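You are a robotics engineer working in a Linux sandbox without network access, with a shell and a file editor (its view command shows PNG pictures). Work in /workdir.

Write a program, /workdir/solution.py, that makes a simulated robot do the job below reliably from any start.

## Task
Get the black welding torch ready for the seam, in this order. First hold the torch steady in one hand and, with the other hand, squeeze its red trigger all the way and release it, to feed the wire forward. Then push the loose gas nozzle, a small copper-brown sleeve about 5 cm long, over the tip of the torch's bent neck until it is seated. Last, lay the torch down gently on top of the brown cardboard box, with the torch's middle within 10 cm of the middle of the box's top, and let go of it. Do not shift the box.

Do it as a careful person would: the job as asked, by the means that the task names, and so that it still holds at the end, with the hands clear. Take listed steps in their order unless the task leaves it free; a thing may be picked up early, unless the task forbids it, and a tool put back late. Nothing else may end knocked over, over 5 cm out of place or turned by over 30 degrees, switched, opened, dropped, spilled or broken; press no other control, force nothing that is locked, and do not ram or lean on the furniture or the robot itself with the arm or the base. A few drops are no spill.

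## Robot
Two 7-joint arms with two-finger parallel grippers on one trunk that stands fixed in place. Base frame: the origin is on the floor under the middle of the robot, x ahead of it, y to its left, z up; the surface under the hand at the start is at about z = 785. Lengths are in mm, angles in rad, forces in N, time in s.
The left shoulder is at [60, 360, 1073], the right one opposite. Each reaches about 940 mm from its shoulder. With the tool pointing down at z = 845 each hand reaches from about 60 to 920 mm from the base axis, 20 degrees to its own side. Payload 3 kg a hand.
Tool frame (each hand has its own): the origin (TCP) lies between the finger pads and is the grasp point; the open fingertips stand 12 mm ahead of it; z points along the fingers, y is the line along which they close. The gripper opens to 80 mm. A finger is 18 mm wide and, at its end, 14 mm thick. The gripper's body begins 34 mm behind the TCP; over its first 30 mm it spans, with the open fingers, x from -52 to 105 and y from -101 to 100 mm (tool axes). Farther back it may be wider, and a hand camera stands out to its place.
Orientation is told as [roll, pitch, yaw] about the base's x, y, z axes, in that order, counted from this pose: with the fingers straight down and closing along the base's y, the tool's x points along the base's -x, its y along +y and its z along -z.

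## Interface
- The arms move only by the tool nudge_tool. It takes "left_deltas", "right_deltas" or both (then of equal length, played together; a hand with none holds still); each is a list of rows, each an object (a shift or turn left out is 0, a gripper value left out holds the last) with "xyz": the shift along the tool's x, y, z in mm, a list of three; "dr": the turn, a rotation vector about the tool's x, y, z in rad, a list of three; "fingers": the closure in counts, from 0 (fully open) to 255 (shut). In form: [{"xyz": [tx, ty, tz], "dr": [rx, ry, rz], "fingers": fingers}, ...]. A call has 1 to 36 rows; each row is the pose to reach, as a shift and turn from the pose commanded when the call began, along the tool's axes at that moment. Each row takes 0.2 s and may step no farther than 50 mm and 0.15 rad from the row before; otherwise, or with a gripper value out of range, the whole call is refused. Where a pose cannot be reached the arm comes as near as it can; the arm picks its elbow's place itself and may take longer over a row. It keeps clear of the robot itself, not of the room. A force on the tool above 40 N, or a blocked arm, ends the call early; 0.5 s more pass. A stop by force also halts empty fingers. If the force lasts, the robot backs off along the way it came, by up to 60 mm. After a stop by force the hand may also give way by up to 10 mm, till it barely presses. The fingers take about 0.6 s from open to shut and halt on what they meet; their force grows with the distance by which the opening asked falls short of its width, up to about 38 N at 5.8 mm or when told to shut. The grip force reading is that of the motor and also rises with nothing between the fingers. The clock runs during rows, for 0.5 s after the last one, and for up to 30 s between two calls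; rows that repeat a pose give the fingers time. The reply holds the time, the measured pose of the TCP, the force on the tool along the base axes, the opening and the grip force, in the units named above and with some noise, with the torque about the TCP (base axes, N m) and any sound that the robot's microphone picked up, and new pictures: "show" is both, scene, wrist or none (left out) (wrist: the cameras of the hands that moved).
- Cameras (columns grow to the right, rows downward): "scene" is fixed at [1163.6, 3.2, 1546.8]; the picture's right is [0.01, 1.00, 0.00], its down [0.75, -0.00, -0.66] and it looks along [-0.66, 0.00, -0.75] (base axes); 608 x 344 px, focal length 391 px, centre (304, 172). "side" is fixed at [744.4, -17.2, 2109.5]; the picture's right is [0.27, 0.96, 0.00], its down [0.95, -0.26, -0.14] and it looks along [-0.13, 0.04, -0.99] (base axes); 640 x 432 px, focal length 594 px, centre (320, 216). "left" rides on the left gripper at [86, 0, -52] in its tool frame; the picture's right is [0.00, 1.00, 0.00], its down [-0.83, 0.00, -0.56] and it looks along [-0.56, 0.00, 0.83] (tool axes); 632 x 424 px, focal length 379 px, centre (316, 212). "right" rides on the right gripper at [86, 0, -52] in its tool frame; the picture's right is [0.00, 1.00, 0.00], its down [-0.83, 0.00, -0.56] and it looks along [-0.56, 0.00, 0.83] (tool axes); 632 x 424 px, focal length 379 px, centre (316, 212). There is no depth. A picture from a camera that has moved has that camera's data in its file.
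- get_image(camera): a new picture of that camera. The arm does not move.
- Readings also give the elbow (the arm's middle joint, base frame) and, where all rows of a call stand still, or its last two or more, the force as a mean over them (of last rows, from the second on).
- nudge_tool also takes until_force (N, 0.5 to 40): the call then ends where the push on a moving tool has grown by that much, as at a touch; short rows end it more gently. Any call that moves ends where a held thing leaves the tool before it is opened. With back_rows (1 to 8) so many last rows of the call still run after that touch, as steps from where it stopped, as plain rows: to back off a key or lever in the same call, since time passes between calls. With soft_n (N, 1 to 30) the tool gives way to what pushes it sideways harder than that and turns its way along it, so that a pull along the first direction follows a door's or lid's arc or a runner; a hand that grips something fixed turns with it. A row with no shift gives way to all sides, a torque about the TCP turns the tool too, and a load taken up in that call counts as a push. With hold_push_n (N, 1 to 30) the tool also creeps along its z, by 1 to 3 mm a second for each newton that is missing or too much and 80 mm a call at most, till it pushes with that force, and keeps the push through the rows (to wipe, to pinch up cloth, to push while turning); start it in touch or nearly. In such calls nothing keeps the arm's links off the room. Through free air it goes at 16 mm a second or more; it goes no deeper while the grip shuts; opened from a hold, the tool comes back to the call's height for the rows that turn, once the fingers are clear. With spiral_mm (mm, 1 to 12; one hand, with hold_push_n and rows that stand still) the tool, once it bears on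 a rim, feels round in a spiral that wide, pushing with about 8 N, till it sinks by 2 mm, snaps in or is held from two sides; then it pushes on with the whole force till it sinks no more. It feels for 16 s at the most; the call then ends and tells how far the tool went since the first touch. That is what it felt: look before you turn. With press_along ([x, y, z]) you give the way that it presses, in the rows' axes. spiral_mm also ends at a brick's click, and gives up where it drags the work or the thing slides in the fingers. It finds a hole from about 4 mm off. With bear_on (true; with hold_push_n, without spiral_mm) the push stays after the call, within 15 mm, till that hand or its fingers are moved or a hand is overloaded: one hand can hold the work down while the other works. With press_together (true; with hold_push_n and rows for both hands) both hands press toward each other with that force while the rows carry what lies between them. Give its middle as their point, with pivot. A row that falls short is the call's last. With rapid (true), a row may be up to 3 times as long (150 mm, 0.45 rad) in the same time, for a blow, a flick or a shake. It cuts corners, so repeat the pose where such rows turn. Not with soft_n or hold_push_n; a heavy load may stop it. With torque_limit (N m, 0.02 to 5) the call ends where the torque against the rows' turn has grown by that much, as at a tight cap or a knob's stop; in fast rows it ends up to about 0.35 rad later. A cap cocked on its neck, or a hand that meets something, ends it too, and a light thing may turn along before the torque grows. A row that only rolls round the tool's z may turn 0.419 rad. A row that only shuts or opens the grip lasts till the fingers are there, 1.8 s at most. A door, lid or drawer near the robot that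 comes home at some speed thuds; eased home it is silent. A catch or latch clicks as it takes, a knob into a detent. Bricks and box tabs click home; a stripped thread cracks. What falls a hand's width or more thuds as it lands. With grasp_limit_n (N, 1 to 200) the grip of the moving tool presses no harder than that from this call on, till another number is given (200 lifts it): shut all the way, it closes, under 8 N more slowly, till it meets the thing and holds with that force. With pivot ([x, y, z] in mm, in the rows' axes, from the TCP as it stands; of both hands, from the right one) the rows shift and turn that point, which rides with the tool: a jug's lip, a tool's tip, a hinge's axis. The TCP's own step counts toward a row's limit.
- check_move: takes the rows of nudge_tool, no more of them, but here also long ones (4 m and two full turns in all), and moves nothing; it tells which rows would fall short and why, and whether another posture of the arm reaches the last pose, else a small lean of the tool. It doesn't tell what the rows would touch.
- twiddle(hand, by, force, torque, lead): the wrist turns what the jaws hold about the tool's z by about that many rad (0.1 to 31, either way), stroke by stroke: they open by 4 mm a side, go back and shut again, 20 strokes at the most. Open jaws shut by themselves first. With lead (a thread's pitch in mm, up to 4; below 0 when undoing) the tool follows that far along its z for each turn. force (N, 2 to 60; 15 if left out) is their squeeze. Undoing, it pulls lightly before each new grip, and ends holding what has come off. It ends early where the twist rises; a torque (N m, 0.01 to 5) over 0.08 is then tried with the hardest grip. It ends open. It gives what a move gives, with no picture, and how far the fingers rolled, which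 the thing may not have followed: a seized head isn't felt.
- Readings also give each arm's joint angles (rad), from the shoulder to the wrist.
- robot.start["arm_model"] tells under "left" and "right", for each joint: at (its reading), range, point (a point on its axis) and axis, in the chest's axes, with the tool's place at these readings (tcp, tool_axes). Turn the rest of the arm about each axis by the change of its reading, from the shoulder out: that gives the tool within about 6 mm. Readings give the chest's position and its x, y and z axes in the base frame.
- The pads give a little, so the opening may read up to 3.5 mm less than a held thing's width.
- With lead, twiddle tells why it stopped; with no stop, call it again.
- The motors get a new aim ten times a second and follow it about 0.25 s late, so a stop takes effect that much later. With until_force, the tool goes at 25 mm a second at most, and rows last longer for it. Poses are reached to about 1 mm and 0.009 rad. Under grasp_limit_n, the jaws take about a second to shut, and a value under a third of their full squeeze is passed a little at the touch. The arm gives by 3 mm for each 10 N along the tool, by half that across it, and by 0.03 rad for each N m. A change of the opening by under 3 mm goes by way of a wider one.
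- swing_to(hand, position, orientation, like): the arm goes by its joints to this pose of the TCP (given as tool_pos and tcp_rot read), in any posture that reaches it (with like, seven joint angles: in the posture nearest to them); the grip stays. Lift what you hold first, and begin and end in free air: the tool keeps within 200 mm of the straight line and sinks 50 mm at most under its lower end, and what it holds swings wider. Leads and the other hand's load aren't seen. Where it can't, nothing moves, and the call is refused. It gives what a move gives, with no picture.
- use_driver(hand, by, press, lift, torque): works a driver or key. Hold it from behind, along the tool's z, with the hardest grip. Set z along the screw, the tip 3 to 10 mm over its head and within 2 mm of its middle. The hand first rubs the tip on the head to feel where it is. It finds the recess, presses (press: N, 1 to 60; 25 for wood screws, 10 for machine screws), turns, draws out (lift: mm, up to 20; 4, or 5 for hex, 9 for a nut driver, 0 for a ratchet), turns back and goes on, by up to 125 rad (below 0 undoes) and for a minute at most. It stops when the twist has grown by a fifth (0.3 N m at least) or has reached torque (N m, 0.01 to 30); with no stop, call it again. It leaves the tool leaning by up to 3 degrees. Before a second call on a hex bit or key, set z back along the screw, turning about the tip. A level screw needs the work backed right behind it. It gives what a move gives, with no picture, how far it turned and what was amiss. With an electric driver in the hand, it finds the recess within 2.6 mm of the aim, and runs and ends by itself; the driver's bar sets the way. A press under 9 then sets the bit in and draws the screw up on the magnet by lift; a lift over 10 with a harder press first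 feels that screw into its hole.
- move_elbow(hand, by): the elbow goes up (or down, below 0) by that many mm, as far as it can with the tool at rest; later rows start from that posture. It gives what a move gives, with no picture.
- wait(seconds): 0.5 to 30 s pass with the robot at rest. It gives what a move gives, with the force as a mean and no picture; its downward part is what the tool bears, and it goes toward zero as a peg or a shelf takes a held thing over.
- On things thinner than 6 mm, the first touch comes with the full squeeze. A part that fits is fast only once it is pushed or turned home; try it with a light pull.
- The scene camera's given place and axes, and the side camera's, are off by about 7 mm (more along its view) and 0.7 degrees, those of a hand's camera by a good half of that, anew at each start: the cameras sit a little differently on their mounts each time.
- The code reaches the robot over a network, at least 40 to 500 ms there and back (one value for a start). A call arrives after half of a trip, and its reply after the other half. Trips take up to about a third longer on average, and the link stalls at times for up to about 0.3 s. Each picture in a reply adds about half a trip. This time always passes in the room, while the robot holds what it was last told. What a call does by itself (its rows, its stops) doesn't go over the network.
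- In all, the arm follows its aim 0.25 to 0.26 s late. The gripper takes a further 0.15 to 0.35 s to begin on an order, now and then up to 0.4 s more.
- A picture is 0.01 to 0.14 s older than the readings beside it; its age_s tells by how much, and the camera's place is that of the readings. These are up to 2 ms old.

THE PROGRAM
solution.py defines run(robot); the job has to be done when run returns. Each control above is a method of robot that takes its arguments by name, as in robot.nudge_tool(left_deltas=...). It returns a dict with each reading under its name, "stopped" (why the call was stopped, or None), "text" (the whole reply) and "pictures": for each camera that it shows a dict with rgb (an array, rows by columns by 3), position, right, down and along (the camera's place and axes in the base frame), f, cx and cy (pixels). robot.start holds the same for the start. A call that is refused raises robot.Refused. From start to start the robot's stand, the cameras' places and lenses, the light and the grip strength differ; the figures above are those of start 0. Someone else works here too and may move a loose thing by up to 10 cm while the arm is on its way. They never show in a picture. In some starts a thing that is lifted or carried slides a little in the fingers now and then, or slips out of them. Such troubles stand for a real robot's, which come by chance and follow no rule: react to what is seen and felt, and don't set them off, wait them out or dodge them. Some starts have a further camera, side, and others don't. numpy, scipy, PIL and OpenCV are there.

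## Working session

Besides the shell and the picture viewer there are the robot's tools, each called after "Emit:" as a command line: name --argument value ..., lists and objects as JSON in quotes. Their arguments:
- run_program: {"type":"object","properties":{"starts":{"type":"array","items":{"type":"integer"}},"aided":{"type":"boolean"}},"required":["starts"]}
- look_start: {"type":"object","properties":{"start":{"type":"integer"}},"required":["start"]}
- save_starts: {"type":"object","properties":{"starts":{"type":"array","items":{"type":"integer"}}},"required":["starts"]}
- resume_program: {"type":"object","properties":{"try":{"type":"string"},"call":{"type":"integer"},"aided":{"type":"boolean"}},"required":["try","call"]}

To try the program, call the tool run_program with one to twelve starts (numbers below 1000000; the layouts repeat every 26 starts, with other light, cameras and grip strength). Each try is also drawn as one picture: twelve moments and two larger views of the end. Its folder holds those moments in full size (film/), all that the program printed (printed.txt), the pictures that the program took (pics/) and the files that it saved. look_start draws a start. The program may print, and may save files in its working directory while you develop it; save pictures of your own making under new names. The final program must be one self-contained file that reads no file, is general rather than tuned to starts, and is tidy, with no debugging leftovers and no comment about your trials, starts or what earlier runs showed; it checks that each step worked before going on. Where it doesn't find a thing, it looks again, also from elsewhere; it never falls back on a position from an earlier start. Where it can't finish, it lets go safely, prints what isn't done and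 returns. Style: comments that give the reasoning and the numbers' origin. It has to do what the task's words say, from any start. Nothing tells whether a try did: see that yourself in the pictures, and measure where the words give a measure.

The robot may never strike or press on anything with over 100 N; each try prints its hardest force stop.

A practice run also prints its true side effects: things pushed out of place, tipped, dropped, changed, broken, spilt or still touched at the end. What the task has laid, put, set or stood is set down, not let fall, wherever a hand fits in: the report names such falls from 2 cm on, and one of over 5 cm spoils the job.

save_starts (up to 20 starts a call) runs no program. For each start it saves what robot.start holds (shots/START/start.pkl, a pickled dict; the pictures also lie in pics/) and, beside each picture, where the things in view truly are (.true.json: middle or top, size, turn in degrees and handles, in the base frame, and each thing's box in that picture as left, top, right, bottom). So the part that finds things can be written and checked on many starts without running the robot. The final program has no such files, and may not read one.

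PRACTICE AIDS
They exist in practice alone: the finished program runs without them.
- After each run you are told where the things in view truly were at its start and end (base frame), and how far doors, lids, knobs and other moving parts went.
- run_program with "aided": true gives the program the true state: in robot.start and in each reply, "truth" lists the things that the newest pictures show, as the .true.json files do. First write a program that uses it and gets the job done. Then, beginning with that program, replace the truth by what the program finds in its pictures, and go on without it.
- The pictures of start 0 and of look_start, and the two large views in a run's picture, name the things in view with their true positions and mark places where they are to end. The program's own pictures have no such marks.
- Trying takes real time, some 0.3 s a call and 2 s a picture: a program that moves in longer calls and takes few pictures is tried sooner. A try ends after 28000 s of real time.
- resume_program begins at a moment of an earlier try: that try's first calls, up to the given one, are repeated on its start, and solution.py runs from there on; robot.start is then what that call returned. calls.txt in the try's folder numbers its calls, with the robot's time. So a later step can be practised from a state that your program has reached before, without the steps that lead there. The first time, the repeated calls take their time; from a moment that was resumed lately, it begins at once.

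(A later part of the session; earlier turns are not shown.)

```bash
cd /workdir; cat dev/p1_*.py dev/p2_*.py
```

```text
"""Feed the wire of a welding torch, push its gas nozzle on and lay it on the carton.

Lengths are in mm, angles in rad, forces in N.  A pose is a pair (place, axes); the
axes are the columns of a 3 x 3 matrix, in the robot's base frame.
"""
from collections import namedtuple

import cv2
import numpy as np
from scipy.ndimage import maximum_filter
from scipy.optimize import least_squares
from scipy.spatial.distance import cdist
from scipy.spatial.transform import Rotation

# ----------------------------------------------------------------------------- geometry

X, Y, Z = np.eye(3)
DOWN = np.diag([-1.0, 1.0, -1.0])  # the tool's axes at roll = pitch = yaw = 0


class Trouble(Exception):
    """A step did not work; the text says what was seen or felt."""


def unit(v):
    v = np.asarray(v, float)
    return v / np.maximum(np.linalg.norm(v, axis=-1, keepdims=True), 1e-9)


def turn(vector):
    """The matrix (or matrices) of a rotation vector."""
    return Rotation.from_rotvec(np.asarray(vector, float)).as_matrix()


def turn_of(matrix):
    return Rotation.from_matrix(matrix).as_rotvec()


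def axes(z, x):
    """Right-handed axes with this z, and with x as near to the given one as can be."""
    z = unit(z)
    x = unit(x - z * np.dot(x, z))
    return np.column_stack([x, np.cross(z, x), z])


def heading(v):
    return np.arctan2(v[1], v[0])


def level(angle):
    """The level direction with this heading."""
    return np.array([np.cos(angle), np.sin(angle), 0.0])


def wrap(angle):
    return (angle + np.pi) % (2 * np.pi) - np.pi


class Pose(namedtuple("Pose", "p R")):
    def at(self, local):
        """Points given in this frame, in the base frame."""
        return self.p + np.asarray(local, float) @ self.R.T

    def local(self, points):
        return (np.asarray(points, float) - self.p) @ self.R

    def __mul__(self, other):
        return Pose(self.at(other.p), self.R @ other.R)

    def inverse(self):
        return Pose(-self.p @ self.R, self.R.T)

    def shifted(self, by):
        return Pose(self.p + by, self.R)

    def turned(self, vector, about):
        """This pose after a turn (base axes) about a point."""
        Q = turn(vector)
        return Pose(about + Q @ (self.p - about), Q @ self.R)


# ------------------------------------------------------------------- the things' shapes

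DARK, WARM, RED, PLAIN = range(4)  # how a part looks; PLAIN: told by its outline alone
RIM_ANGLES = np.radians([0, 40, -40, 90, -90, 140, -140, 180])  # from the camera's side


class Shape:
    """A thing as a chain of round slices, for drawing its outline from any side.

    parts: (look, function of s giving the centre line, [(s, radius), ...], spacing).
    rims:  (centre, axis, radius, face) of sharp circular edges; face is +1 or -1 where
           the whole circle shows from that end of the axis, +2 or -2 where it shows
           from there only, as a hole's does, and 0 for a mere seam.
    """

    def __init__(self, parts, rims):
        rows = []
        for look, line, profile, spacing in parts:
            s_at, r_at = np.transpose(profile)
            count = max(2, round((s_at[-1] - s_at[0]) / spacing))
            for s in s_at[0] + (np.arange(count) + 0.5) / count * (s_at[-1] - s_at[0]):
                slope = np.interp(s + 0.5, s_at, r_at) - np.interp(s - 0.5, s_at, r_at)
                along = unit(line(s + 0.1) - line(s - 0.1))
                rows.append([*line(s), *along, np.interp(s, s_at, r_at), slope, look])
        rows = np.array(rows)
        self.centre, self.along = rows[:, :3], rows[:, 3:6]
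        self.radius, self.slope, self.look = rows[:, 6], rows[:, 7], rows[:, 8].astype(int)
        rims = np.array([np.hstack(rim) for rim in rims], float).reshape(-1, 8)
        self.rims = rims[:, :3], rims[:, 3:6], rims[:, 6], rims[:, 7]
        # A thick black part merges with its own shadow, so its outline counts less.
        trust = np.where((self.look == DARK) & (self.radius > 10), 0.15, 1.0)
        self.trust = np.concatenate([trust, trust, np.ones(len(RIM_ANGLES) * len(rims))])

    def outline(self, eye):
        """Edge points, their directions and whether they show, all in the thing's frame.

        eye holds one place of the camera (in that frame) for each pose to be tried.
        The two sides of all slices come first, then the rims.
        """
        ray = self.centre - eye[:, None]
        ray -= self.along * np.sum(ray * self.along, -1, keepdims=True)
        gap = np.linalg.norm(ray, axis=-1, keepdims=True)
        ray /= gap + 1e-9
        side = np.cross(self.along, ray)
        radius, slope = self.radius[:, None], self.slope[:, None]
        # From close by, the line of sight grazes a slice a little short of its middle.
        short = np.minimum(radius / (gap + 1e-9), 0.95)
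        points, runs, shows = [], [], []
        for sign in (1, -1):
            out = sign * side * np.sqrt(1 - short ** 2) - ray * short
            points.append(self.centre + radius * out)
            runs.append(self.along + slope * out)
            shows.append(gap[..., 0] > 1.3 * self.radius)
        centre, axis, radius, face = self.rims
        back = eye[:, None] - centre
        ahead = np.sum(back * axis, -1)
        near = unit(back - axis * ahead[..., None])
        side = np.cross(axis, near)
        for angle in RIM_ANGLES:
            points.append(centre + radius[:, None] * (near * np.cos(angle) + side * np.sin(angle)))
            runs.append(side * np.cos(angle) - near * np.sin(angle))
            facing = ahead * np.sign(face) > 0.3 * np.linalg.norm(back, axis=-1)
            shows.append(facing | (abs(face) < 2) & (abs(angle) < 1))
        return np.concatenate(points, 1), np.concatenate(runs, 1), np.concatenate(shows, 1)


# The torch's frame: x runs along the handle toward the neck, from the front screw; y is
# the side of the trigger, to which the neck also bends.  The sizes were measured in
# top views of the torch, taken with a calibrated hand camera.
HANDLE_RADIUS = 17.5
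BEND, BEND_RADIUS = np.radians(50), 36.0
KNEE = np.array([125.4, 0.0, 0.0])  # where the handle's axis and the tip's axis meet
TIP_AXIS = np.array([np.cos(BEND), np.sin(BEND), 0.0])
COLLAR_BACK, COLLAR, HOLDER_END, TIP_END = 38.2, 44.2, 72.5, 97.6  # along the tip's axis


def handle_line(s):
    return s * X


def tip_line(s):
    return KNEE + s * TIP_AXIS


def bend_line(s):
    start = KNEE - BEND_RADIUS * np.tan(BEND / 2) * X
    return start + BEND_RADIUS * (np.sin(s / BEND_RADIUS) * X + (1 - np.cos(s / BEND_RADIUS)) * Y)


def make_torch(first_part=0, first_rim=0):
    lead_in = BEND_RADIUS * np.tan(BEND / 2)
    handle = [(-138, 13), (-125, 19), (-102, 17.2), (-36, 16.8), (-12, 18.6), (21, 17.3), (29, 11)]
    return Shape(
        [(DARK, handle_line, [(-182, 8.5), (-140, 12.5)], 10),
         (DARK, handle_line, handle, 7),
         (RED, lambda s: s * X + 25.3 * Y, [(-44, 4.4), (5, 4.4)], 6),
         (WARM, handle_line, [(30, 10), (39, 10)], 4),
         (WARM, handle_line, [(42, 6.5), (KNEE[0] - lead_in, 6.5)], 5),
         (WARM, bend_line, [(0, 6.5), (BEND * BEND_RADIUS, 6.5)], 4),
         (WARM, tip_line, [(lead_in, 6.5), (COLLAR_BACK - 2, 6.5)], 4),
         (DARK, tip_line, [(COLLAR_BACK + 1, 8.8), (COLLAR - 1, 8.8)], 2),
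         (WARM, tip_line, [(COLLAR + 3, 5.05), (HOLDER_END - 1, 5.05)], 3),
         (WARM, tip_line, [(HOLDER_END + 2, 2.4), (TIP_END - 1, 2.4)], 3)][first_part:],
        [(29 * X, X, 10, 0), (40 * X, X, 10, 0),
         (tip_line(COLLAR_BACK), TIP_AXIS, 8.8, 0), (tip_line(COLLAR), TIP_AXIS, 8.8, 0),
         (tip_line(HOLDER_END), TIP_AXIS, 5.05, 0), (tip_line(TIP_END), TIP_AXIS, 2.4, 0)][first_rim:])


TORCH, TIP = make_torch(), make_torch(first_part=5, first_rim=2)

# The nozzle's frame: z runs from its narrow end to its mouth, the wide end, which goes
# onto the torch first and on which it stands.  Measured like the torch.
NOZZLE_LENGTH, NOZZLE_RADIUS = 53.0, 9.0
NOZZLE_MIDDLE = NOZZLE_LENGTH / 2 * Z
NOZZLE = Shape(
    [(WARM, lambda s: s * Z, [(1, 7.3), (18, NOZZLE_RADIUS), (NOZZLE_LENGTH - 1, NOZZLE_RADIUS)], 2.5)],
    [(0 * Z, Z, 7.2, -1), (0 * Z, Z, 5.6, -2), (NOZZLE_LENGTH * Z, Z, NOZZLE_RADIUS, 1)])



# The carton's frame lies in the middle of its top, whose four edges are all that is drawn.
CARTON_HALF, CARTON_HEIGHT = 100.0, 70.0
CARTON = Shape(
    [(PLAIN, lambda s, out=out: CARTON_HALF * out + s * np.cross(Z, out), [(-90, 0), (90, 0)], 12)
     for out in (X, Y, -X, -Y)], [])
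```

```bash
cd /workdir; cat dev/p3_*.py dev/p4_*.py
```

```text
# ----------------------------------------------------------------------------- pictures

def ramp(value, low, high):
    return np.clip((value - low) / (high - low), 0, 1)


class View:
    """A picture with its camera.  mount is the correction of the camera's given pose."""

    def __init__(self, picture, mount=np.zeros(6), hidden=()):
        self.picture = picture
        u, _, vt = np.linalg.svd(np.column_stack([picture[k] for k in ("right", "down", "along")]))
        self.given = Pose(np.array(picture["position"], float), u @ vt)
        self.f = picture["f"]
        self.middle = np.array([picture["cx"], picture["cy"]]) - 0.5
        self.height, self.width = picture["rgb"].shape[:2]
        self.set_mount(mount)
        # Logarithms make contrasts independent of the exposure, and taking off the
        # picture's median removes the colour cast.
        self.log = np.log(picture["rgb"].astype(np.float32) + 8)
        self.log -= np.median(self.log[::4, ::4].reshape(-1, 3), 0)
        self.clear = np.ones((self.height, self.width), np.uint8)
        for corners in hidden:
            pixels, depth = self.project(corners)
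            if depth.min() > 5:
                cv2.fillConvexPoly(self.clear, cv2.convexHull(pixels.round().astype(np.int32)), 0)
        self.cache = {}

    def set_mount(self, mount):
        self.camera = self.given * Pose(mount[:3], turn(mount[3:6]))

    def project(self, points):
        seen = self.camera.local(points)
        return self.middle + self.f * seen[..., :2] / np.maximum(seen[..., 2:], 1), seen[..., 2]

    def on_level(self, pixels, z):
        """Where the lines of sight through these pixels meet the level z."""
        rays = np.column_stack([(pixels - self.middle) / self.f, np.ones(len(pixels))]) @ self.camera.R.T
        return self.camera.p + rays * ((z - self.camera.p[2]) / rays[:, 2:])

    def shows(self, pixels, depth):
        u, v = pixels[..., 0], pixels[..., 1]
        inside = (depth > 15) & (u > 2) & (u < self.width - 3) & (v > 2) & (v < self.height - 3)
        return inside & (self.pick(self.clear, pixels) > 0)

    def pick(self, image, pixels):
        u = np.clip(pixels[..., 0] + 0.5, 0, self.width - 1).astype(np.int32)
        v = np.clip(pixels[..., 1] + 0.5, 0, self.height - 1).astype(np.int32)
        return image[v, u]

    def channels(self, blur):
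        """Brightness, red over green and green over blue."""
        red, green, blue = cv2.split(cv2.GaussianBlur(self.log, (0, 0), blur))
        return (red + green + blue) / 3, red - green, green - blue

    def contrast(self):
        """Three channels for finding edges; colour differences are small, so count more."""
        if "contrast" not in self.cache:
            bright, (_, red, yellow) = self.channels(0.7)[0], self.channels(1.2)
            self.cache["contrast"] = cv2.merge([bright, 2 * red, 2 * yellow])
        return self.cache["contrast"]

    def cues(self, blur=0):
        """Edge direction (as a doubled angle, 2 channels) and how DARK, WARM and RED it is."""
        if 0 not in self.cache:
            du, dv = (cv2.Sobel(self.contrast(), cv2.CV_32F, *d, scale=1 / 8) for d in ((1, 0), (0, 1)))
            a, b = (du * du - dv * dv).sum(2), 2 * (du * dv).sum(2)
            # Steps of over about 4 % a pixel count alike; the table's stains stay below.
            strength = np.hypot(a, b) + 0.04 ** 2
            bright, red, yellow = self.channels(1.0)
            dark = ramp(-bright, 0.1, 0.4) * (1 - ramp(red, 0.1, 0.2))
            warm = ramp(red + yellow, 0.05, 0.22)
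            self.cache[0] = np.dstack([a / strength, b / strength, dark, warm, ramp(red, 0.15, 0.32)])
        if blur not in self.cache:
            soft = np.dstack([cv2.GaussianBlur(c, (0, 0), blur) for c in np.moveaxis(self.cache[0], 2, 0)])
            soft[..., :2] *= np.hypot(1, blur / 1.5)  # gives a line back the height it lost
            self.cache[blur] = soft
        return self.cache[blur]


class Map:
    """A grid of square cells on a level plane; rows run along x, columns along y."""

    def __init__(self, middle, half, cell):
        self.corner, self.cell = np.asarray(middle, float)[:2] - half, cell
        self.size = int(2 * half / cell)

    def to_pixels(self, view, z):
        """The homography from (column, row) to the view's pixels."""
        lens = np.array([[view.f, 0, view.middle[0]], [0, view.f, view.middle[1]], [0, 0, 1]])
        origin = np.append(self.corner, z) - view.camera.p
        return lens @ view.camera.R.T @ np.column_stack([self.cell * Y, self.cell * X, origin])

    def draw(self, view, image, z):
        """The image laid on the level z, and the cells that the view shows."""
        H, size = self.to_pixels(view, z), (self.size, self.size)
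        flags = cv2.INTER_LINEAR | cv2.WARP_INVERSE_MAP
        rows, columns = np.ogrid[:self.size, :self.size]
        seen = cv2.warpPerspective(view.clear.astype(np.float32), H, size, flags=flags) > 0.99
        seen &= H[2, 0] * columns + H[2, 1] * rows + H[2, 2] > 0
        return cv2.warpPerspective(image, H, size, flags=flags, borderMode=cv2.BORDER_REPLICATE), seen

    def place(self, row, column):
        return self.corner + self.cell * np.stack([row, column], -1)


def peaks(score, spacing, count):
    """Rows and columns of the highest local maxima."""
    rows, columns = np.nonzero((score == maximum_filter(score, spacing)) & (score > 0))
    order = np.argsort(-score[rows, columns])[:count]
    return zip(rows[order], columns[order])


def match_stains(first, second, grid, z):
    """Pixel pairs that show the same patch of the table's stains in two views."""
    layers = []
    for view in (first, second):
        image, seen = grid.draw(view, view.log.mean(2), z)
        image = cv2.GaussianBlur(image, (0, 0), 1) - cv2.GaussianBlur(image, (0, 0), 5)
        layers.append((image, seen))
    (a, seen_a), (b, seen_b) = layers
    half, reach = 14, 16  # in cells: the patch, and how far a camera's error may move it
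    size = 2 * (half + reach) + 1
    usable = cv2.erode((seen_a & seen_b).astype(np.uint8), np.ones((size, size), np.uint8), borderValue=0)
    pairs = []
    for row, column in np.argwhere(usable[::20, ::20]) * 20:
        patch = a[row - half:row + half + 1, column - half:column + half + 1]
        field = b[row - half - reach:row + half + reach + 1, column - half - reach:column + half + reach + 1]
        fit = cv2.matchTemplate(field, patch, cv2.TM_CCOEFF_NORMED)
        _, best, _, (i, j) = cv2.minMaxLoc(fit)
        if best < 0.7 or not (0 < i < 2 * reach and 0 < j < 2 * reach):
            continue
        n = fit[j - 1:j + 2, i - 1:i + 2].astype(float)
        cross = (n[2, 2] + n[0, 0] - n[0, 2] - n[2, 0]) / 4
        bend = -np.array([[n[1, 0] + n[1, 2] - 2 * best, cross], [cross, n[0, 1] + n[2, 1] - 2 * best]])
        if np.linalg.eigvalsh(bend)[0] < 0.02:  # a straight edge fixes only one direction
            continue
        fine = np.linalg.solve(bend, [(n[1, 2] - n[1, 0]) / 2, (n[2, 1] - n[0, 1]) / 2])
        pairs.append([[column, row], [column + i - reach + fine[0], row + j - reach + fine[1]]])
    if not pairs:
        return np.zeros((0, 2)), np.zeros((0, 2))
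    pairs = np.array(pairs, float)
    return [cv2.perspectiveTransform(pairs[None, :, k], grid.to_pixels(view, z))[0]
            for k, view in enumerate((first, second))]


def calibrate(views, middle, table):
    """A hand camera's true seat on its mount, and the table's height.

    The seat is off by some 4 mm, far too much for the nozzle.  But the table's stains
    must fall on the same spots from whichever side the hand looks at them, and that
    fixes it to a few tenths of a mm.  Returns (mount, table, the spots that agree).
    """
    grid = Map(middle, 280, 0.8)
    x = np.zeros(7)
    spread = np.array([6, 6, 6, 0.01, 0.01, 0.01, 3])
    for _ in range(2):
        matches = [(a, b, *match_stains(a, b, grid, table + x[6]))
                   for k, a in enumerate(views) for b in views[:k]]

        def misses(x):
            for view in views:
                view.set_mount(x[:6])
            return np.concatenate([(a.on_level(p, table + x[6]) - b.on_level(q, table + x[6]))[:, :2]
                                   for a, b, p, q in matches])

        for scale in (2.0, 0.3):  # things that stand on the table give false matches
            x = least_squares(lambda x: np.append(misses(x), 0.3 * x / spread), x,
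                              x_scale=spread, loss="cauchy", f_scale=scale).x
        agreeing = np.linalg.norm(misses(x), axis=1) < 0.5
    spots = np.concatenate([a.on_level(p, table + x[6]) for a, _, p, _ in matches])
    return x[:6], table + x[6], spots[agreeing]


# ---------------------------------------------------------- fitting a shape to pictures

def project_outline(shape, view, p, R):
    """The outline in a view for many poses: pixels, unit normals, and whether they show."""
    points, runs, shows = shape.outline(np.einsum("ni,nij->nj", view.camera.p - p, R))
    to_base = R.transpose(0, 2, 1)
    pixels, depth = view.project(p[:, None] + points @ to_base)
    run = view.project(p[:, None] + (points + 0.5 * runs) @ to_base)[0] - pixels
    return points, pixels, unit(run[..., ::-1] * [1, -1]), shows & view.shows(pixels, depth)


def likeness(shape, views, p, R, slack):
    """How well each pose fits the views, from 0 to about 1, forgiving slack mm of error.

    Half of it comes from edges that run along the outline, half from each slice having
    its part's colour.  What a view doesn't show counts as middling.
    """
    total, count = 0.0, len(shape.radius)
    looks = np.minimum(shape.look, RED)
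    weight = np.where(shape.look == RED, 2.0, 1.0) * (shape.look != PLAIN)
    for view in views:
        _, pixels, normal, shows = project_outline(shape, view, p, R)
        centres, depth = view.project(p[:, None] + shape.centre @ R.transpose(0, 2, 1))
        distance = np.median(depth.clip(40))
        blur = 2.0 ** np.clip(np.round(np.log2(slack * view.f / distance)), 0, 5)
        cues = view.cues(blur)
        cue = view.pick(cues, pixels)
        nu, nv = normal[..., 0], normal[..., 1]
        edge = np.clip(cue[..., 0] * (nu * nu - nv * nv) + cue[..., 1] * 2 * nu * nv, -0.3, 1)
        edge = np.where(shows, edge, 0.3)
        colour = np.take_along_axis(view.pick(cues, centres), 2 + looks[None, :, None], 2)[..., 0]
        colour = np.where(view.shows(centres, depth), colour, 0.4)
        total += 0.5 * edge[:, :2 * count].mean(1) + 0.5 * colour @ weight / max(weight.sum(), 1)
    return total / len(views)


def vary(pose, pivot, steps):
    """Poses for rows of steps: shifts and turns about a pivot, all in the thing's frame."""
    R = pose.R @ turn(steps[:, 3:])
    return pose.at(pivot + steps[:, :3]) - R @ pivot, R


def search(shape, views, guess, pivot, spread, slacks, tries=1500):
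    """The best-fitting pose within about the spread (3 shifts, 3 turns) of a guess."""
    random = np.random.default_rng(0)
    spread = np.asarray(spread, float)
    reach = np.sqrt(np.mean(np.cross(np.eye(3)[:, None], shape.centre - pivot) ** 2, 1).sum(1))
    steps = random.normal(size=(tries, 6)) * spread
    steps[0] = 0
    for slack in slacks:
        stride = np.minimum(spread, slack * np.append(np.ones(3), 1 / (reach + 1)))
        for scale in (1.5, 0.7):
            score = likeness(shape, views, *vary(guess, pivot, steps), slack)
            score -= 0.004 * np.sum((steps / spread) ** 2, 1)
            best = steps[np.argsort(-score)[:8]]
            steps = np.repeat(best, 30, 0)
            steps += random.normal(size=steps.shape) * stride * scale * (np.arange(240) % 30 > 0)[:, None]
    p, R = vary(guess, pivot, best[:1])
    return Pose(p[0], R[0])


def find_edges(view, pixels, normal, reach):
    """How far along each normal the nearest clear edge lies (pixels), and its strength."""
    offsets = np.arange(-reach - 1, reach + 1.01, 0.5)
    profile = 0
    for aside in (-1.5, 0, 1.5):
        line = (pixels + aside * normal[:, ::-1] * [1, -1])[:, None] + offsets[:, None] * normal[:, None]
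        profile = profile + cv2.remap(view.contrast(), line.astype(np.float32), None, cv2.INTER_LINEAR,
                                      borderMode=cv2.BORDER_REPLICATE) / 3
    step = np.linalg.norm(profile[:, 2:] - profile[:, :-2], axis=2)
    before, here, after = step[:, :-2], step[:, 1:-1], step[:, 2:]
    offsets = offsets[2:-2]
    merit = np.sqrt(here) * ((here >= before) & (here > after)) * np.exp(-(offsets / reach) ** 2)
    at = np.arange(len(pixels)), merit.argmax(1)
    fine = 0.25 * (after[at] - before[at]) / np.maximum(2 * here[at] - before[at] - after[at], 1e-6)
    return offsets[at[1]] + fine, np.where(merit[at] > 0, here[at], 0)


def refine(shape, views, pose, pivot, spread, guess=None):
    """Moves the outline onto the edges, to a fraction of a pixel.

    The spread ties what the views leave open to the guess.  Returns the pose and the
    share of the visible outline that lies within a pixel of an edge.
    """
    guess = guess or pose
    spread = np.asarray(spread, float)
    nudges = np.diag([0.1, 0.1, 0.1, 0.001, 0.001, 0.001])
    for reach in (6, 5, 4, 3, 3, 2.5, 2.5):
        p, R = vary(pose, pivot, nudges)
        slopes, misses, weights = [], [], []
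        for view in views:
            points, pixels, normal, shows = (a[0] for a in project_outline(shape, view, pose.p[None], pose.R[None]))
            if shows.any():
                points, pixels, normal = points[shows], pixels[shows], normal[shows]
                miss, strength = find_edges(view, pixels, normal, reach)
                moved = view.project(p[:, None] + points @ R.transpose(0, 2, 1))[0] - pixels
                slopes.append(np.sum(moved * normal, -1).T / nudges.diagonal())
                misses.append(miss)
                weights.append(ramp(strength, 0.012, 0.06) * shape.trust[shows])
        if not misses:
            return pose, 0.0
        slopes, misses, weights = map(np.concatenate, (slopes, misses, weights))
        off = np.append(guess.local(pose.at(pivot)) - pivot, turn_of(guess.R.T @ pose.R))
        step = np.zeros(6)
        for _ in range(4):
            # Neighbouring edge points err alike, so together they count as a quarter.
            w = 0.25 * weights / (1 + ((misses - slopes @ step) / (0.35 * reach)) ** 2) ** 2
            step = np.linalg.solve(slopes.T * w @ slopes + np.diag(spread ** -2),
                                   slopes.T @ (w * misses) - off / spread ** 2)
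        p, R = vary(pose, pivot, step[None])
        pose = Pose(p[0], R[0])
    return pose, float(np.mean((abs(misses - slopes @ step) < 1) & (weights > 0.03)))


# ------------------------------------------------------------------------ finding things

TRIGGER = np.array([-19.0, 25.3, 0.0])  # its middle, in the torch's frame
TORCH_AXIS_HEIGHT = 19.0                # over what it lies on
BENCH = (np.array([700.0, 0.0]), 520)   # the middle and half the side of all that is searched


def best_of(shape, views, poses, slack, count):
    p, R = (np.array(column) for column in zip(*poses))
    return [poses[k] for k in np.argsort(-likeness(shape, views, p, R, slack))[:count]]


def rate(shape, views, pose):
    return float(likeness(shape, views, pose.p[None], pose.R[None], 1)[0])


def find_torch(views, ground):
    """The torch lying on a level: every red spot is tried as its trigger, in all headings."""
    poses = []
    for view in views:
        red = view.cues(2)[..., 4] * view.clear
        spots = np.array([(u, v) for v, u in peaks(red - 0.2, 25, 5)], float).reshape(-1, 2)
        for spot in view.on_level(spots, ground + TORCH_AXIS_HEIGHT):
            for yaw in np.radians(np.arange(0, 360, 8)):
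                for roll in (0, np.pi):
                    R = turn(yaw * Z) @ turn(roll * X)
                    poses += [Pose(spot - R @ (TRIGGER + slide * X), R) for slide in (-15, 0, 15)]
    if not poses:
        return None, 0.0
    fits = [fit_lying_torch(views, pose) for pose in best_of(TORCH, views, poses, 8, 3)]
    return max(fits, key=lambda fit: fit[1])


def fit_lying_torch(views, guess):
    pose = search(TORCH, views, guess, np.zeros(3), [10, 10, 2, 0.2, 0.04, 0.08], (8, 4, 2), 600)
    pose, _ = refine(TORCH, views, pose, np.zeros(3), [5, 5, 1.5, 0.15, 0.02, 0.1], guess)
    return pose, rate(TORCH, views, pose)


def find_carton(views, table):
    """The carton's top: the one large patch that is yellowish from all sides."""
    grid, top = Map(*BENCH, 4), table + CARTON_HEIGHT
    total, count = 0.0, 1e-3
    for view in views:
        yellow, seen = grid.draw(view, ramp(view.channels(2)[2], 0.06, 0.16), top)
        total, count = total + yellow * seen, count + seen
    side = int(2 * CARTON_HALF / grid.cell)
    share = cv2.blur(np.float32(total / count), (side, side), borderType=cv2.BORDER_CONSTANT)
    guess = Pose(np.append(grid.place(*np.unravel_index(share.argmax(), share.shape)), top), np.eye(3))
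    pose = search(CARTON, views, guess, np.zeros(3), [20, 20, 0.5, 0.002, 0.002, 0.4], (8, 4, 2))
    pose, on_edges = refine(CARTON, views, pose, np.zeros(3), [5, 5, 2, 0.005, 0.005, 0.1])
    return pose, min(on_edges, float(share.max()))


def find_standing_nozzle(views, table):
    """From above the nozzle is a black hole in a bright ring, 53 mm over the table."""
    grid, top = Map(*BENCH, 1), table + NOZZLE_LENGTH
    poses = []
    for view in views:
        bright, seen = grid.draw(view, view.channels(0.5)[0], top)
        ring = cv2.dilate(bright, np.ones((3, 3), np.uint8))
        rim = np.min([np.roll(ring, np.round(6.5 * np.array([np.cos(a), np.sin(a)])).astype(int), (0, 1))
                      for a in np.radians(np.arange(0, 360, 45))], 0)
        depth = (rim - cv2.dilate(bright, np.ones((4, 4), np.uint8))) * seen
        poses += [Pose(np.append(grid.place(*at), top), DOWN) for at in peaks(depth - 0.15, 15, 4)]
    if not poses:
        return None, 0.0
    fits = []
    for guess in best_of(NOZZLE, views, poses, 1, 3):
        pose, on_edges = refine(NOZZLE, views, guess, np.zeros(3), [3, 3, 1, 0.005, 0.005, 0.005])
        fits.append((pose, on_edges))
    return max(fits, key=lambda fit: fit[1])


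def lying_nozzle(middle, yaw):
    R = axes(level(yaw), Z)
    return Pose(middle - R @ NOZZLE_MIDDLE, R)


def find_lying_nozzle(views, table, torch):
    """On its side the nozzle is a short bar, yellower than the table and its red stains."""
    grid, height = Map(*BENCH, 2), table + NOZZLE_RADIUS
    total, count = 0.0, 0.5
    for view in views:
        yellow, seen = grid.draw(view, view.channels(1.0)[2], height)
        excess = cv2.GaussianBlur(yellow, (0, 0), 2) - cv2.medianBlur(cv2.blur(yellow, (15, 15)), 5)
        total, count = total + excess * seen, count + seen
    neck = torch.at(TORCH.centre)[:, :2]
    poses = []
    for at in peaks(total / count, 9, 40):
        spot = grid.place(*at)
        if np.linalg.norm(neck - spot, axis=1).min() > 9:
            poses += [lying_nozzle(np.append(spot, height) + slide * level(yaw), yaw)
                      for yaw in np.radians(np.arange(0, 360, 12)) for slide in (-12, 0, 12)]
    if not poses:
        return None, 0.0
    return max((fit_lying_nozzle(views, pose) for pose in best_of(NOZZLE, views, poses, 3, 4)),
               key=lambda fit: fit[1])


def fit_lying_nozzle(views, guess):
    """Tries both ways round, since the ends differ by only 3.5 mm in width."""
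    fits = []
    for half_turn in (0, np.pi):
        start = guess.turned(half_turn * Z, guess.at(NOZZLE_MIDDLE))
        pose = search(NOZZLE, views, start, NOZZLE_MIDDLE, [0.5, 4, 8, 0.15, 0.01, 0.001], (3, 1.5), 400)
        pose, on_edges = refine(NOZZLE, views, pose, NOZZLE_MIDDLE, [0.5, 3, 3, 0.1, 0.01, 0.001])
        fits.append((pose, on_edges))
    return max(fits, key=lambda fit: fit[1])
```

```bash
cd /workdir; cat dev/p5_*.py
```

```text
# ----------------------------------------------------------------------------- the hands

CAMERA_AT = np.array([86.4, 0.0, -51.8])      # a hand's camera, in its tool frame
CAMERA_ALONG = np.array([-0.563, 0.0, 0.827])
OPEN, SHUT = 0, 255


def box_points(low, high):
    lines = [np.linspace(a, b, 2 + int((b - a) / 12)) for a, b in zip(low, high)]
    return np.stack(np.meshgrid(*lines), -1).reshape(-1, 3)


# The hand without its fingers, in the tool frame: the gripper's body, the lug opposite
# the camera, the camera and the wrist.  The task gives the extents, pictures the rest.
HAND_BODY = np.vstack([
    box_points([-26, -101, -100], [26, 101, -34]),
    box_points([-52, -17, -72], [-22, 17, -34]),
    CAMERA_AT + box_points([-16, -18, -22], [16, 18, 4]) @ axes(CAMERA_ALONG, X).T,
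    [55 * level(angle) - back * Z for back in range(110, 250, 20) for angle in np.radians(range(0, 360, 15))]])


def finger_corners(width):
    """The corners of the two fingers, which thicken toward the body, with 2 mm to spare."""
    return np.array([[[x, side * (width / 2 + y), z] for x in (-11, 11)
                      for y, z in ((-2, 14), (16, 14), (-2, -34), (32, -34))] for side in (1, -1)])


def finger_points(width):
    one = box_points([-9, width / 2, -34], [9, width / 2 + 14, 12])
    return np.vstack([one, one * [1, -1, 1]])


def closure(width):
    """The fingers' counts for an opening; 80 mm are 255 counts."""
    return int(np.clip(round(255 * (1 - width / 80)), OPEN, SHUT))


def tool_axes(yaw, pitch=0.0, roll=0.0):
    """A positive pitch raises the camera's side of the hand."""
    return turn(yaw * Z) @ turn(pitch * Y) @ turn(roll * X) @ DOWN


def yaw_and_lean(R):
    """Splits tool axes into a turn about the vertical and a lean in the turned frame."""
    _, _, z, w = Rotation.from_matrix(R @ DOWN).as_quat()
    yaw = 2 * np.arctan2(z, w)
    return yaw, turn_of(turn(-yaw * Z) @ R @ DOWN)


def aim_camera(target, distance, R):
    """The tool's pose that has the target in the middle of the hand camera's picture."""
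    return Pose(np.asarray(target, float) - R @ (CAMERA_AT + distance * CAMERA_ALONG), R)


class Hand:
    """One arm with its gripper and camera.  Both hands share the dict of latest readings."""

    def __init__(self, robot, readings, name, side, least_yaw):
        self.robot, self.readings, self.name, self.side = robot, readings, name, side
        self.least_yaw = least_yaw  # the wrist's range: from here on for one full turn
        self.yaw = wrap(yaw_and_lean(self.pose.R)[0])
        self.park = Pose(np.array([540.0, 400.0 * side, 1050.0]), DOWN)
        self.mount = np.zeros(6)
        self.taken_at = None  # the tool's pose where it took what it holds

    def reading(self, what):
        return self.readings[f"{self.name}_{what}"]

    @property
    def pose(self):
        R = Rotation.from_euler("xyz", self.reading("tcp_rot")).as_matrix() @ DOWN
        return Pose(np.array(self.reading("tool_pos"), float), R)

    @property
    def width(self):
        return self.reading("gripper_width")

    def play(self, rows, **options):
        """One call of nudge_tool.  Returns why it stopped early, or None."""
        reply = self.robot.nudge_tool(**{f"{self.name}_deltas": rows}, **options)
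        self.readings.update(reply)
        self.yaw += wrap(yaw_and_lean(self.pose.R)[0] - self.yaw)
        return reply["stopped"]

    def way(self, goal):
        """The pose at each share of the way to a goal, and the angle turned on it.

        Yaw and lean change evenly, each by itself, so that a level gripper stays level,
        and a large yaw goes the way round that the wrist allows.
        """
        start = self.pose
        (_, lean), (goal_yaw, goal_lean) = yaw_and_lean(start.R), yaw_and_lean(goal.R)
        yaw, by = self.yaw, wrap(goal_yaw - self.yaw)
        if abs(by) > 0.6:
            by = self.least_yaw + (goal_yaw - self.least_yaw) % (2 * np.pi) - yaw

        def pose_at(share):
            R = turn((yaw + share * by) * Z) @ turn(lean + share * (goal_lean - lean)) @ DOWN
            return Pose(start.p + share * (goal.p - start.p), R)

        turns = [turn_of(pose_at(share).R.T @ pose_at(share + 0.1).R) for share in (0, 0.45, 0.9)]
        return pose_at, 10 * np.linalg.norm(turns, axis=1).max()

    def move(self, goal, step=40, swing=0.12, fingers=None, **options):
        """Goes straight to a pose, step mm and swing rad a row.  Returns why it stopped, or None."""
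        pose_at, angle = self.way(goal)
        length = max(np.linalg.norm(goal.p - self.pose.p) / step, angle / swing, 0.1)
        legs = int(np.ceil(length / 24))  # no call then turns by as much as half a turn
        count = int(np.ceil(length / legs)) + (length > 1)
        strides = np.minimum(np.minimum(np.arange(count) + 1, count - np.arange(count)), 2)  # soft at both ends
        shares = np.append(np.cumsum(strides) / strides.sum(), 1)
        for leg in range(legs):
            ways = [pose_at(leg / legs).inverse() * pose_at((leg + share) / legs) for share in shares]
            rows = [{"xyz": way.p.tolist(), "dr": turn_of(way.R).tolist()} for way in ways]
            if fingers is not None:
                rows = [dict(row, fingers=fingers) for row in rows]
            stopped = self.play(rows, **options)
            if stopped or self.gap(pose_at((leg + 1) / legs)) > 25:
                return stopped
        return None

    def gap(self, goal):
        """How far the tool is from a pose; a turn counts by its way at 100 mm."""
        way = self.pose.inverse() * goal
        return np.linalg.norm(way.p) + 100 * np.linalg.norm(turn_of(way.R))

    def go(self, goal, within=15.0, **options):
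        """Like move, but it must arrive.  Long moves end 1 to 3 mm off; short ones mend that."""
        for _ in range(3):
            stopped = self.move(goal, **options)
            if stopped:
                raise Trouble(stopped)
            if self.gap(goal) < within:
                return
        if self.gap(goal) > max(within, 5):
            raise Trouble(f"the {self.name} hand does not reach {goal.p.round()}")

    def grip(self, fingers):
        self.play([{"fingers": fingers}] * 2)
        return self.width

    def force(self):
        """The force on the tool at rest, as a mean."""
        self.play([{}] * 4)
        return np.array(self.reading("mean force"), float)

    def look(self, pose=None, **options):
        """A picture with the arm at rest, so that its age of up to 0.14 s does no harm."""
        if pose is not None:
            self.go(pose, **options)
        self.play([{}] * 2, show="wrist")
        return View(self.readings["pictures"][self.name], self.mount, self.pose.at(finger_corners(self.width)))
```

```bash
cd /workdir; sed -n 1,330p dev/p6_*.py
```

```text
# ------------------------------------------------------------------------------- the job

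TABLE = 785.0  # the task's figure; the survey measures it
# Where each hand surveys the bench, and from where: distance, yaw, pitch, roll, and the
# shift of the aim.  The wide spread of yaws and tilts is what pins down a camera's seat.
SURVEY_MIDDLE = {"left": np.array([600.0, 190.0, TABLE]), "right": np.array([560.0, -110.0, TABLE])}
SURVEY_VIEWS = [(400, 0.0, 0.55, 0.0, 0, 0), (288, -1.29, -0.2, 0.2, 60, -80), (286, 1.3, -0.2, -0.19, 31, 80)]
SURVEY_LAST = {"left": (398, -0.64, 0.7, 0.45, -60, -78), "right": (420, -0.15, -0.1, 0.0, 160, 0)}
SWEEP = [(580, 160), (760, 160), (580, -80), (760, -80), (580, 380), (760, 380)]  # y to the hand's own side

BALANCE = -66.0               # the torch balances here on its x, with the cable hanging from it
# For the trigger both hands come from above.  Leaning apart by 15 degrees each, they
# clear each other from 83 mm on, and their cameras still clear the neck and the cable.
APART = np.radians(15)
HOLD_AT = -108.0
SQUEEZED = 46.8               # handle and trigger measure 48.5 mm; 46 or less with the trigger at its stop
TIP_HEADING = np.radians(122) # for the nozzle; more would bring the tip to the table's edge, less strain the cable
NOZZLE_GRIP = 18.0            # from the narrow end, where the taper ends


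def over(direction, camera):
    """Tool axes for a grasp from above across a rod, with the camera toward one end."""
    return axes(direction * direction[2] - Z, camera * direction)


def face(torch):
    """Which side of a lying torch is up: +1 if its neck bends to the left, else -1."""
    return np.sign(torch.R[2, 2])


def lying_torch(point, at, angle, up):
    """The level torch with this heading that has a point of its own frame at a place."""
    R = axes(up * Z, level(angle))
    return Pose(at - R @ point, R)


def flat(torch, point):
    """The torch made level about a point of its own frame."""
    return lying_torch(point, torch.at(point), heading(torch.R[:, 0]), face(torch))


class Job:
    def __init__(self, robot):
        readings = dict(robot.start)
        self.left = Hand(robot, readings, "left", 1, np.radians(-200))
        self.right = Hand(robot, readings, "right", -1, np.radians(-115))
        self.table = self.edge = None
        self.torch = self.nozzle = self.carton = None  # their poses, where last seen
        self.wire_fed = self.nozzle_on = False

    # ---- looking

    def survey(self):
        """Calibrates both hand cameras, and finds the table's height and its near edge."""
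        self.park()
        found = []
        for hand in (self.left, self.right):
            middle, side = SURVEY_MIDDLE[hand.name], hand.side
            views = [hand.look(aim_camera(middle + [dx, dy * side, 0], distance, tool_axes(yaw * side, pitch, roll * side)))
                     for distance, yaw, pitch, roll, dx, dy in SURVEY_VIEWS + [SURVEY_LAST[hand.name]]]
            hand.mount, table, spots = calibrate(views, middle, TABLE)
            say('mount', hand.mount * [1, 1, 1, 1000, 1000, 1000], table, len(spots))
            if len(spots) < 150:
                raise Trouble(f"the {hand.name} camera finds too little on the table to go by")
            found.append((table, np.sort(spots[:, 0])[2]))
            if hand is self.left:
                self.nozzle, sure = find_standing_nozzle(views, table)
                say('nozzle', self.nozzle and self.nozzle.p, sure)
                hand.go(hand.park)
        self.table, self.edge = found[0][0], min(edge for _, edge in found)
        self.carton, sure = find_carton(views, self.table)
        say('carton', self.carton.p, sure)
        self.torch, sure = find_torch(views, self.table)
        say('torch', self.torch.p, eul(self.torch.R), sure, 'edge', self.edge)

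    def two_views(self, hand, aim, distance):
        """From the shoulder's side, and the more slanted the farther off the aim is."""
        away = aim - [60, 360 * hand.side, 0]
        slant = np.clip((np.linalg.norm(away[:2]) - 650) / 600, 0, 0.45)
        views = []
        for aside, pitch in ((-0.5, 0.3), (0.5, 0.0)):
            R = tool_axes(heading(away) / 2 + aside * hand.side, pitch - slant)
            stopped = hand.move(aim_camera(aim, distance, R), fingers=OPEN)  # any pose near it will do
            if stopped:
                raise Trouble(stopped)
            views.append(hand.look())
        return views

    def seek(self, hand, what, find, least, near, distance=330):
        """Looks where a thing was last seen, then all over the bench.

        A thing at the rim of a picture is easily misjudged, so it counts as found only
        where the camera was aimed at it.
        """
        aims = ([] if near is None else [near[:2]]) + [(x, y * hand.side) for x, y in SWEEP]
        for aim in aims:
            for _ in range(3):
                pose, sure = find(self.two_views(hand, np.append(aim, self.table), distance))
                say('seek', what, pose and pose.p, pose and eul(pose.R), sure)
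                if sure < 0.85 * least:
                    break
                if np.linalg.norm(pose.p[:2] - aim) < 40:
                    if sure >= least:
                        return pose
                    break
                aim = pose.p[:2]
        raise Trouble(f"the {what} is not to be seen")

    def seek_carton(self):
        self.carton = self.seek(self.right, "carton", lambda views: find_carton(views, self.table), 0.45,
                                self.carton and self.carton.p, 420)

    def seek_torch(self):
        self.torch = self.seek(self.right, "torch", lambda views: find_torch(views, self.table), 0.48,
                               self.torch and self.torch.p)

    def seek_nozzle(self):
        def find(views):
            standing = find_standing_nozzle(views, self.table)
            return standing if standing[1] > 0.8 else max(
                standing, find_lying_nozzle(views, self.table, self.torch), key=lambda fit: fit[1])

        self.nozzle = self.seek(self.left, "nozzle", find, 0.68, self.nozzle and self.nozzle.p, 260)

    def measure_held_torch(self, held):
        """The torch can turn in the fingers, mostly about the line along which they close."""
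        guess, grip = self.right.pose * held, held.inverse().p
        aim = guess.at([60, 20, 0])
        yaw = heading(aim - [400, 500, 0])  # from the left arm's side of the bench
        views = [self.left.look(aim_camera(aim, 320, tool_axes(yaw + aside, -0.4))) for aside in (0.35, -0.35)]
        pose = search(TORCH, views, guess, grip, [8, 1.5, 3, 0.1, 0.2, 0.03], (8, 4, 2))
        pose, _ = refine(TORCH, views, pose, grip, [8, 2, 3, 0.1, 0.15, 0.03])
        sure = rate(TORCH, views, pose)
        d = guess.inverse() * pose
        say('held', d.at(grip) - grip, eul(d.R), sure)
        if sure < 0.42:
            raise Trouble("the torch is not to be seen in the hand")
        return self.right.pose.inverse() * pose

    # ---- keeping clear

    def room(self, points, *things):
        """The least distance of points from the carton and from things given as (shape, pose)."""
        beyond = abs(self.carton.local(points) + CARTON_HEIGHT / 2 * Z) - [CARTON_HALF, CARTON_HALF, CARTON_HEIGHT / 2]
        gaps = [np.linalg.norm(np.maximum(beyond, 0), axis=1) + np.minimum(beyond.max(1), 0)]
        gaps += [cdist(points, pose.at(shape.centre)) - shape.radius for shape, pose in things if pose]
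        return min(gap.min() for gap in gaps)

    def park(self):
        for hand in sorted((self.left, self.right), key=lambda hand: -hand.pose.p[2]):
            hand.go(hand.park, fingers=OPEN)

    # ---- taking and putting down

    def take(self, hand, grasp, opening, widths, what):
        """From just over a grasp: down with a light touch, and shut on a thing of known width."""
        hand.go(grasp.shifted(-22 * grasp.R[:, 2]), step=15, fingers=closure(opening), within=1.5, until_force=8)
        if hand.move(grasp, step=5, until_force=6) and hand.gap(grasp) > 4:
            raise Trouble(f"the {hand.name} hand met something on its way to the {what}")
        if not widths[0] < hand.grip(SHUT) < widths[1]:
            raise Trouble(f"the {hand.name} hand shut to {hand.width} mm, which is not the {what}")
        hand.taken_at = hand.pose

    def release(self, hand, by=16, rise=110):
        hand.grip(closure(hand.width + by))
        hand.taken_at = None
        hand.go(hand.pose.shifted(-30 * hand.pose.R[:, 2]), step=10)
        hand.go(hand.pose.shifted((rise - 30) * Z), step=30)

    def touch_down(self, hand, goal):
        """Lowers what a hand holds till it rests, which should be at the goal."""
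        hand.go(goal.shifted(12 * Z), step=10, within=3, until_force=8)
        hand.move(goal.shifted(-8 * Z), step=2, until_force=5)
        say('touch', hand.pose.p[2] - goal.p[2])

    def let_go(self):
        """Puts back whatever the hands hold, and takes them out of the way."""
        for hand in (self.left, self.right):
            if hand.taken_at and hand.width > 5:
                place = hand.taken_at
                hand.move(Pose(np.append(place.p[:2], max(place.p[2], hand.pose.p[2])), place.R), step=15, swing=0.08)
                hand.move(place.shifted(-2 * Z), step=5, until_force=6)
            if hand.pose.p[2] < (self.table or TABLE) + 200:
                self.release(hand)
            hand.taken_at = None
            hand.go(hand.park, fingers=OPEN)

    def handle_grasp(self, at, back):
        """Across the handle, leaning sideways no more than it takes to keep the gripper off the carton."""
        along, options = self.torch.R[:, 0], []
        for lean in np.radians(np.arange(-20, 21, 2)):
            grasp = Pose(self.torch.at(at * X), turn(lean * along) @ over(along, -1) @ turn(-back * Y))
            lowest = grasp.at(finger_points(48))[:, 2].min()
            grasp = grasp.shifted(max(self.table + 2.5 - lowest, 0) * Z)
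            room = self.room(grasp.at(np.vstack([HAND_BODY, finger_points(48)])), (NOZZLE, self.nozzle))
            options.append((min(room, 5) - 10 * abs(lean), room, grasp))
        _, room, grasp = max(options, key=lambda option: option[0])
        say('handle grasp', grasp.p, eul(grasp.R @ DOWN), room)
        if room < 1:
            raise Trouble("there is no room for the hand at the torch's handle")
        return grasp

    def check_torch(self, view):
        """A last look before a grasp: someone may have moved the torch meanwhile."""
        pose, sure = fit_lying_torch([view], self.torch)
        off = np.linalg.norm(pose.p - self.torch.p)
        say('check', self.torch.local(pose.p), eul(self.torch.R.T @ pose.R), sure)
        if sure < 0.42 or off > 8:
            raise Trouble("the torch is no longer where it was")

    def take_handle(self, at=BALANCE, back=0.0):
        """Returns the torch's pose in the tool's frame."""
        grasp = self.handle_grasp(at, back)
        self.check_torch(self.right.look(grasp.shifted(-100 * grasp.R[:, 2]), fingers=OPEN))
        self.take(self.right, grasp, 48, (31, 40), "handle")
        return self.right.pose.inverse() * self.torch

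    # ---- first step: the trigger

    def feed_wire(self):
        left, right = self.left, self.right
        if self.wire_fed:
            return
        self.lay_out()
        goal = flat(self.torch, BALANCE * X)
        held = self.take_handle(HOLD_AT, APART)
        right.go((goal * held.inverse()).shifted(55 * Z), step=8)
        held = self.measure_held_torch(held)
        torch = right.pose * held
        R = axes(-face(torch) * torch.R[:, 2], torch.R[:, 0]) @ turn(-APART * Y)
        for at in range(-32, -16, 2):  # as far from the trigger's hinge as the other hand allows
            grasp = Pose(torch.at([at, 6, 3 * face(torch)]), R)  # midway across handle and trigger
            if cdist(grasp.at(HAND_BODY), right.pose.at(HAND_BODY)).min() > 7:
                break
        else:
            raise Trouble("the right hand is too near the trigger")
        clear = grasp.shifted(-70 * R[:, 2] + 20 * torch.R[:, 0])
        left.go(clear, step=25, within=3)
        left.go(grasp, step=6, within=2, until_force=6)
        left.play([{"fingers": SHUT}])
        width, clicked = left.width, "click" in left.readings["text"]
        say('squeeze', at, width, clicked)
        left.grip(OPEN)
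        left.go(clear, step=20)
        if not (clicked and 39 < width < SQUEEZED):
            raise Trouble(f"the fingers shut to {width} mm, and the trigger was not at its stop")
        self.wire_fed = True
        self.lay_torch(held, goal)

    def workable(self, torch, room):
        """Whether the right hand has this much room at each of its grasps, and the tip is well on the table."""
        hands = np.vstack([self.neck_grasp(torch, at).at(HAND_BODY) for at in (HOLD_AT - 20, BALANCE, 85)])
        ends = torch.at([-180 * X, tip_line(TIP_END)])
        return (self.room(hands) > room and ends[:, 0].min() > self.edge + 20 + room
                and abs(wrap(heading(torch.R @ TIP_AXIS) - TIP_HEADING)) < 0.6 and abs(torch.R[2, 2]) > 0.9
                and abs(torch.p[2] - self.table - TORCH_AXIS_HEIGHT) < 8)

    def lay_out(self):
        """Sees to it that the torch lies with its tip toward the left arm and room for both hands."""
        self.seek_carton()
        self.seek_torch()
        if self.workable(self.torch, 3):
            return
        up, was, options = face(self.torch), self.torch.at(BALANCE * X), []
        for angle in TIP_HEADING - up * BEND + np.radians([0, 10, 20] if up > 0 else [0, -15, -30]):
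            for x in self.edge + np.arange(50, 200, 5):
                for y in was[1] + np.arange(-160, 161, 20):
                    torch = lying_torch(BALANCE * X, np.array([x, y, self.table + TORCH_AXIS_HEIGHT]), angle, up)
                    # The farther the tip is from the table's edge, the safer a nozzle that slips.
                    options.append((abs(y - was[1]) - 2 * torch.at(tip_line(TIP_END))[0], torch))
        for _, goal in sorted(options, key=lambda option: option[0]):
            if self.room(goal.at(TORCH.centre), (NOZZLE, self.nozzle)) > 45 and self.workable(goal, 10):
                say('work pose', goal.at(BALANCE * X), eul(goal.R))
                self.lay_torch(self.take_handle(), goal)
                self.seek_torch()
                if not self.workable(self.torch, 1):
                    raise Trouble("the torch did not stay where it was laid")
                return
        raise Trouble("there is no room to lay the torch")

    def lay_torch(self, held, goal):
        """Carries the torch over the goal, sees how it now sits in the hand, and sets it down level."""
        left, right = self.left, self.right
        above = (goal * held.inverse()).shifted(45 * Z)
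        height = max(right.pose.p[2], above.p[2])
        right.go(Pose(np.append(right.pose.p[:2], height), right.pose.R), step=10)
        right.go(Pose(np.append(above.p[:2], height), above.R), step=20, swing=0.08)
        held = self.measure_held_torch(held)
        left.go(left.park)
        tool = goal * held.inverse()
        # If the nose has sunk in the fingers, the camera would touch first; the table then levels the torch.
        excess = max(np.arcsin(-tool.R[2, 0]) - APART - 0.03, 0)
        self.touch_down(right, Pose(tool.p, tool.R @ turn(excess * Y)))
        self.torch = goal
        self.release(right)

    # ---- second step: the nozzle

    def neck_grasp(self, torch, at):
        return Pose(torch.at(at * X), over(torch.R[:, 0], -1))

    def nozzle_grasp(self):
        """A grasp that lets the hand later push the nozzle on level, close over the table.

        The fingers slant to the nozzle's axis, with the camera on the mouth's side: by 30
        degrees if it stands; by 57 if it lies, which is all that the table allows.
        """
        nozzle, mouth = self.nozzle, self.nozzle.R[:, 2]
        if mouth[2] < -0.9:
            options = [Pose(nozzle.at(NOZZLE_GRIP * Z), tool_axes(yaw, np.radians(-30)))
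                       for yaw in np.radians([30, 0, -30, 60, -60, -90, -120, -150, -180])]
        else:
            place = np.append(nozzle.at(NOZZLE_GRIP * Z)[:2], self.table + 16.5)
            options = [Pose(place, tool_axes(heading(-mouth), np.radians(33)))]
        rooms = [self.room(grasp.at(np.vstack([HAND_BODY, finger_points(40)])), (TORCH, self.torch)) for grasp in options]
        say('nozzle rooms', np.round(rooms))
        best = int(np.argmax(np.minimum(rooms, 15)))
        if rooms[best] < 1:
            raise Trouble("there is no room for the hand at the nozzle")
        return options[best]

    def take_nozzle(self):
        """Returns the nozzle's pose in the tool's frame."""
        left = self.left
        grasp = self.nozzle_grasp()
        standing = self.nozzle.R[2, 2] < -0.9
        left.go(grasp.shifted(130 * Z), fingers=closure(60))
        view = left.look(grasp.shifted(-60 * grasp.R[:, 2]), step=20)
        say('joints', left.reading('joint angles'))
        spread = [3, 3, 0.3, 0.003, 0.003, 0.003] if standing else [0.3, 3, 3, 0.05, 0.005, 0.001]
```

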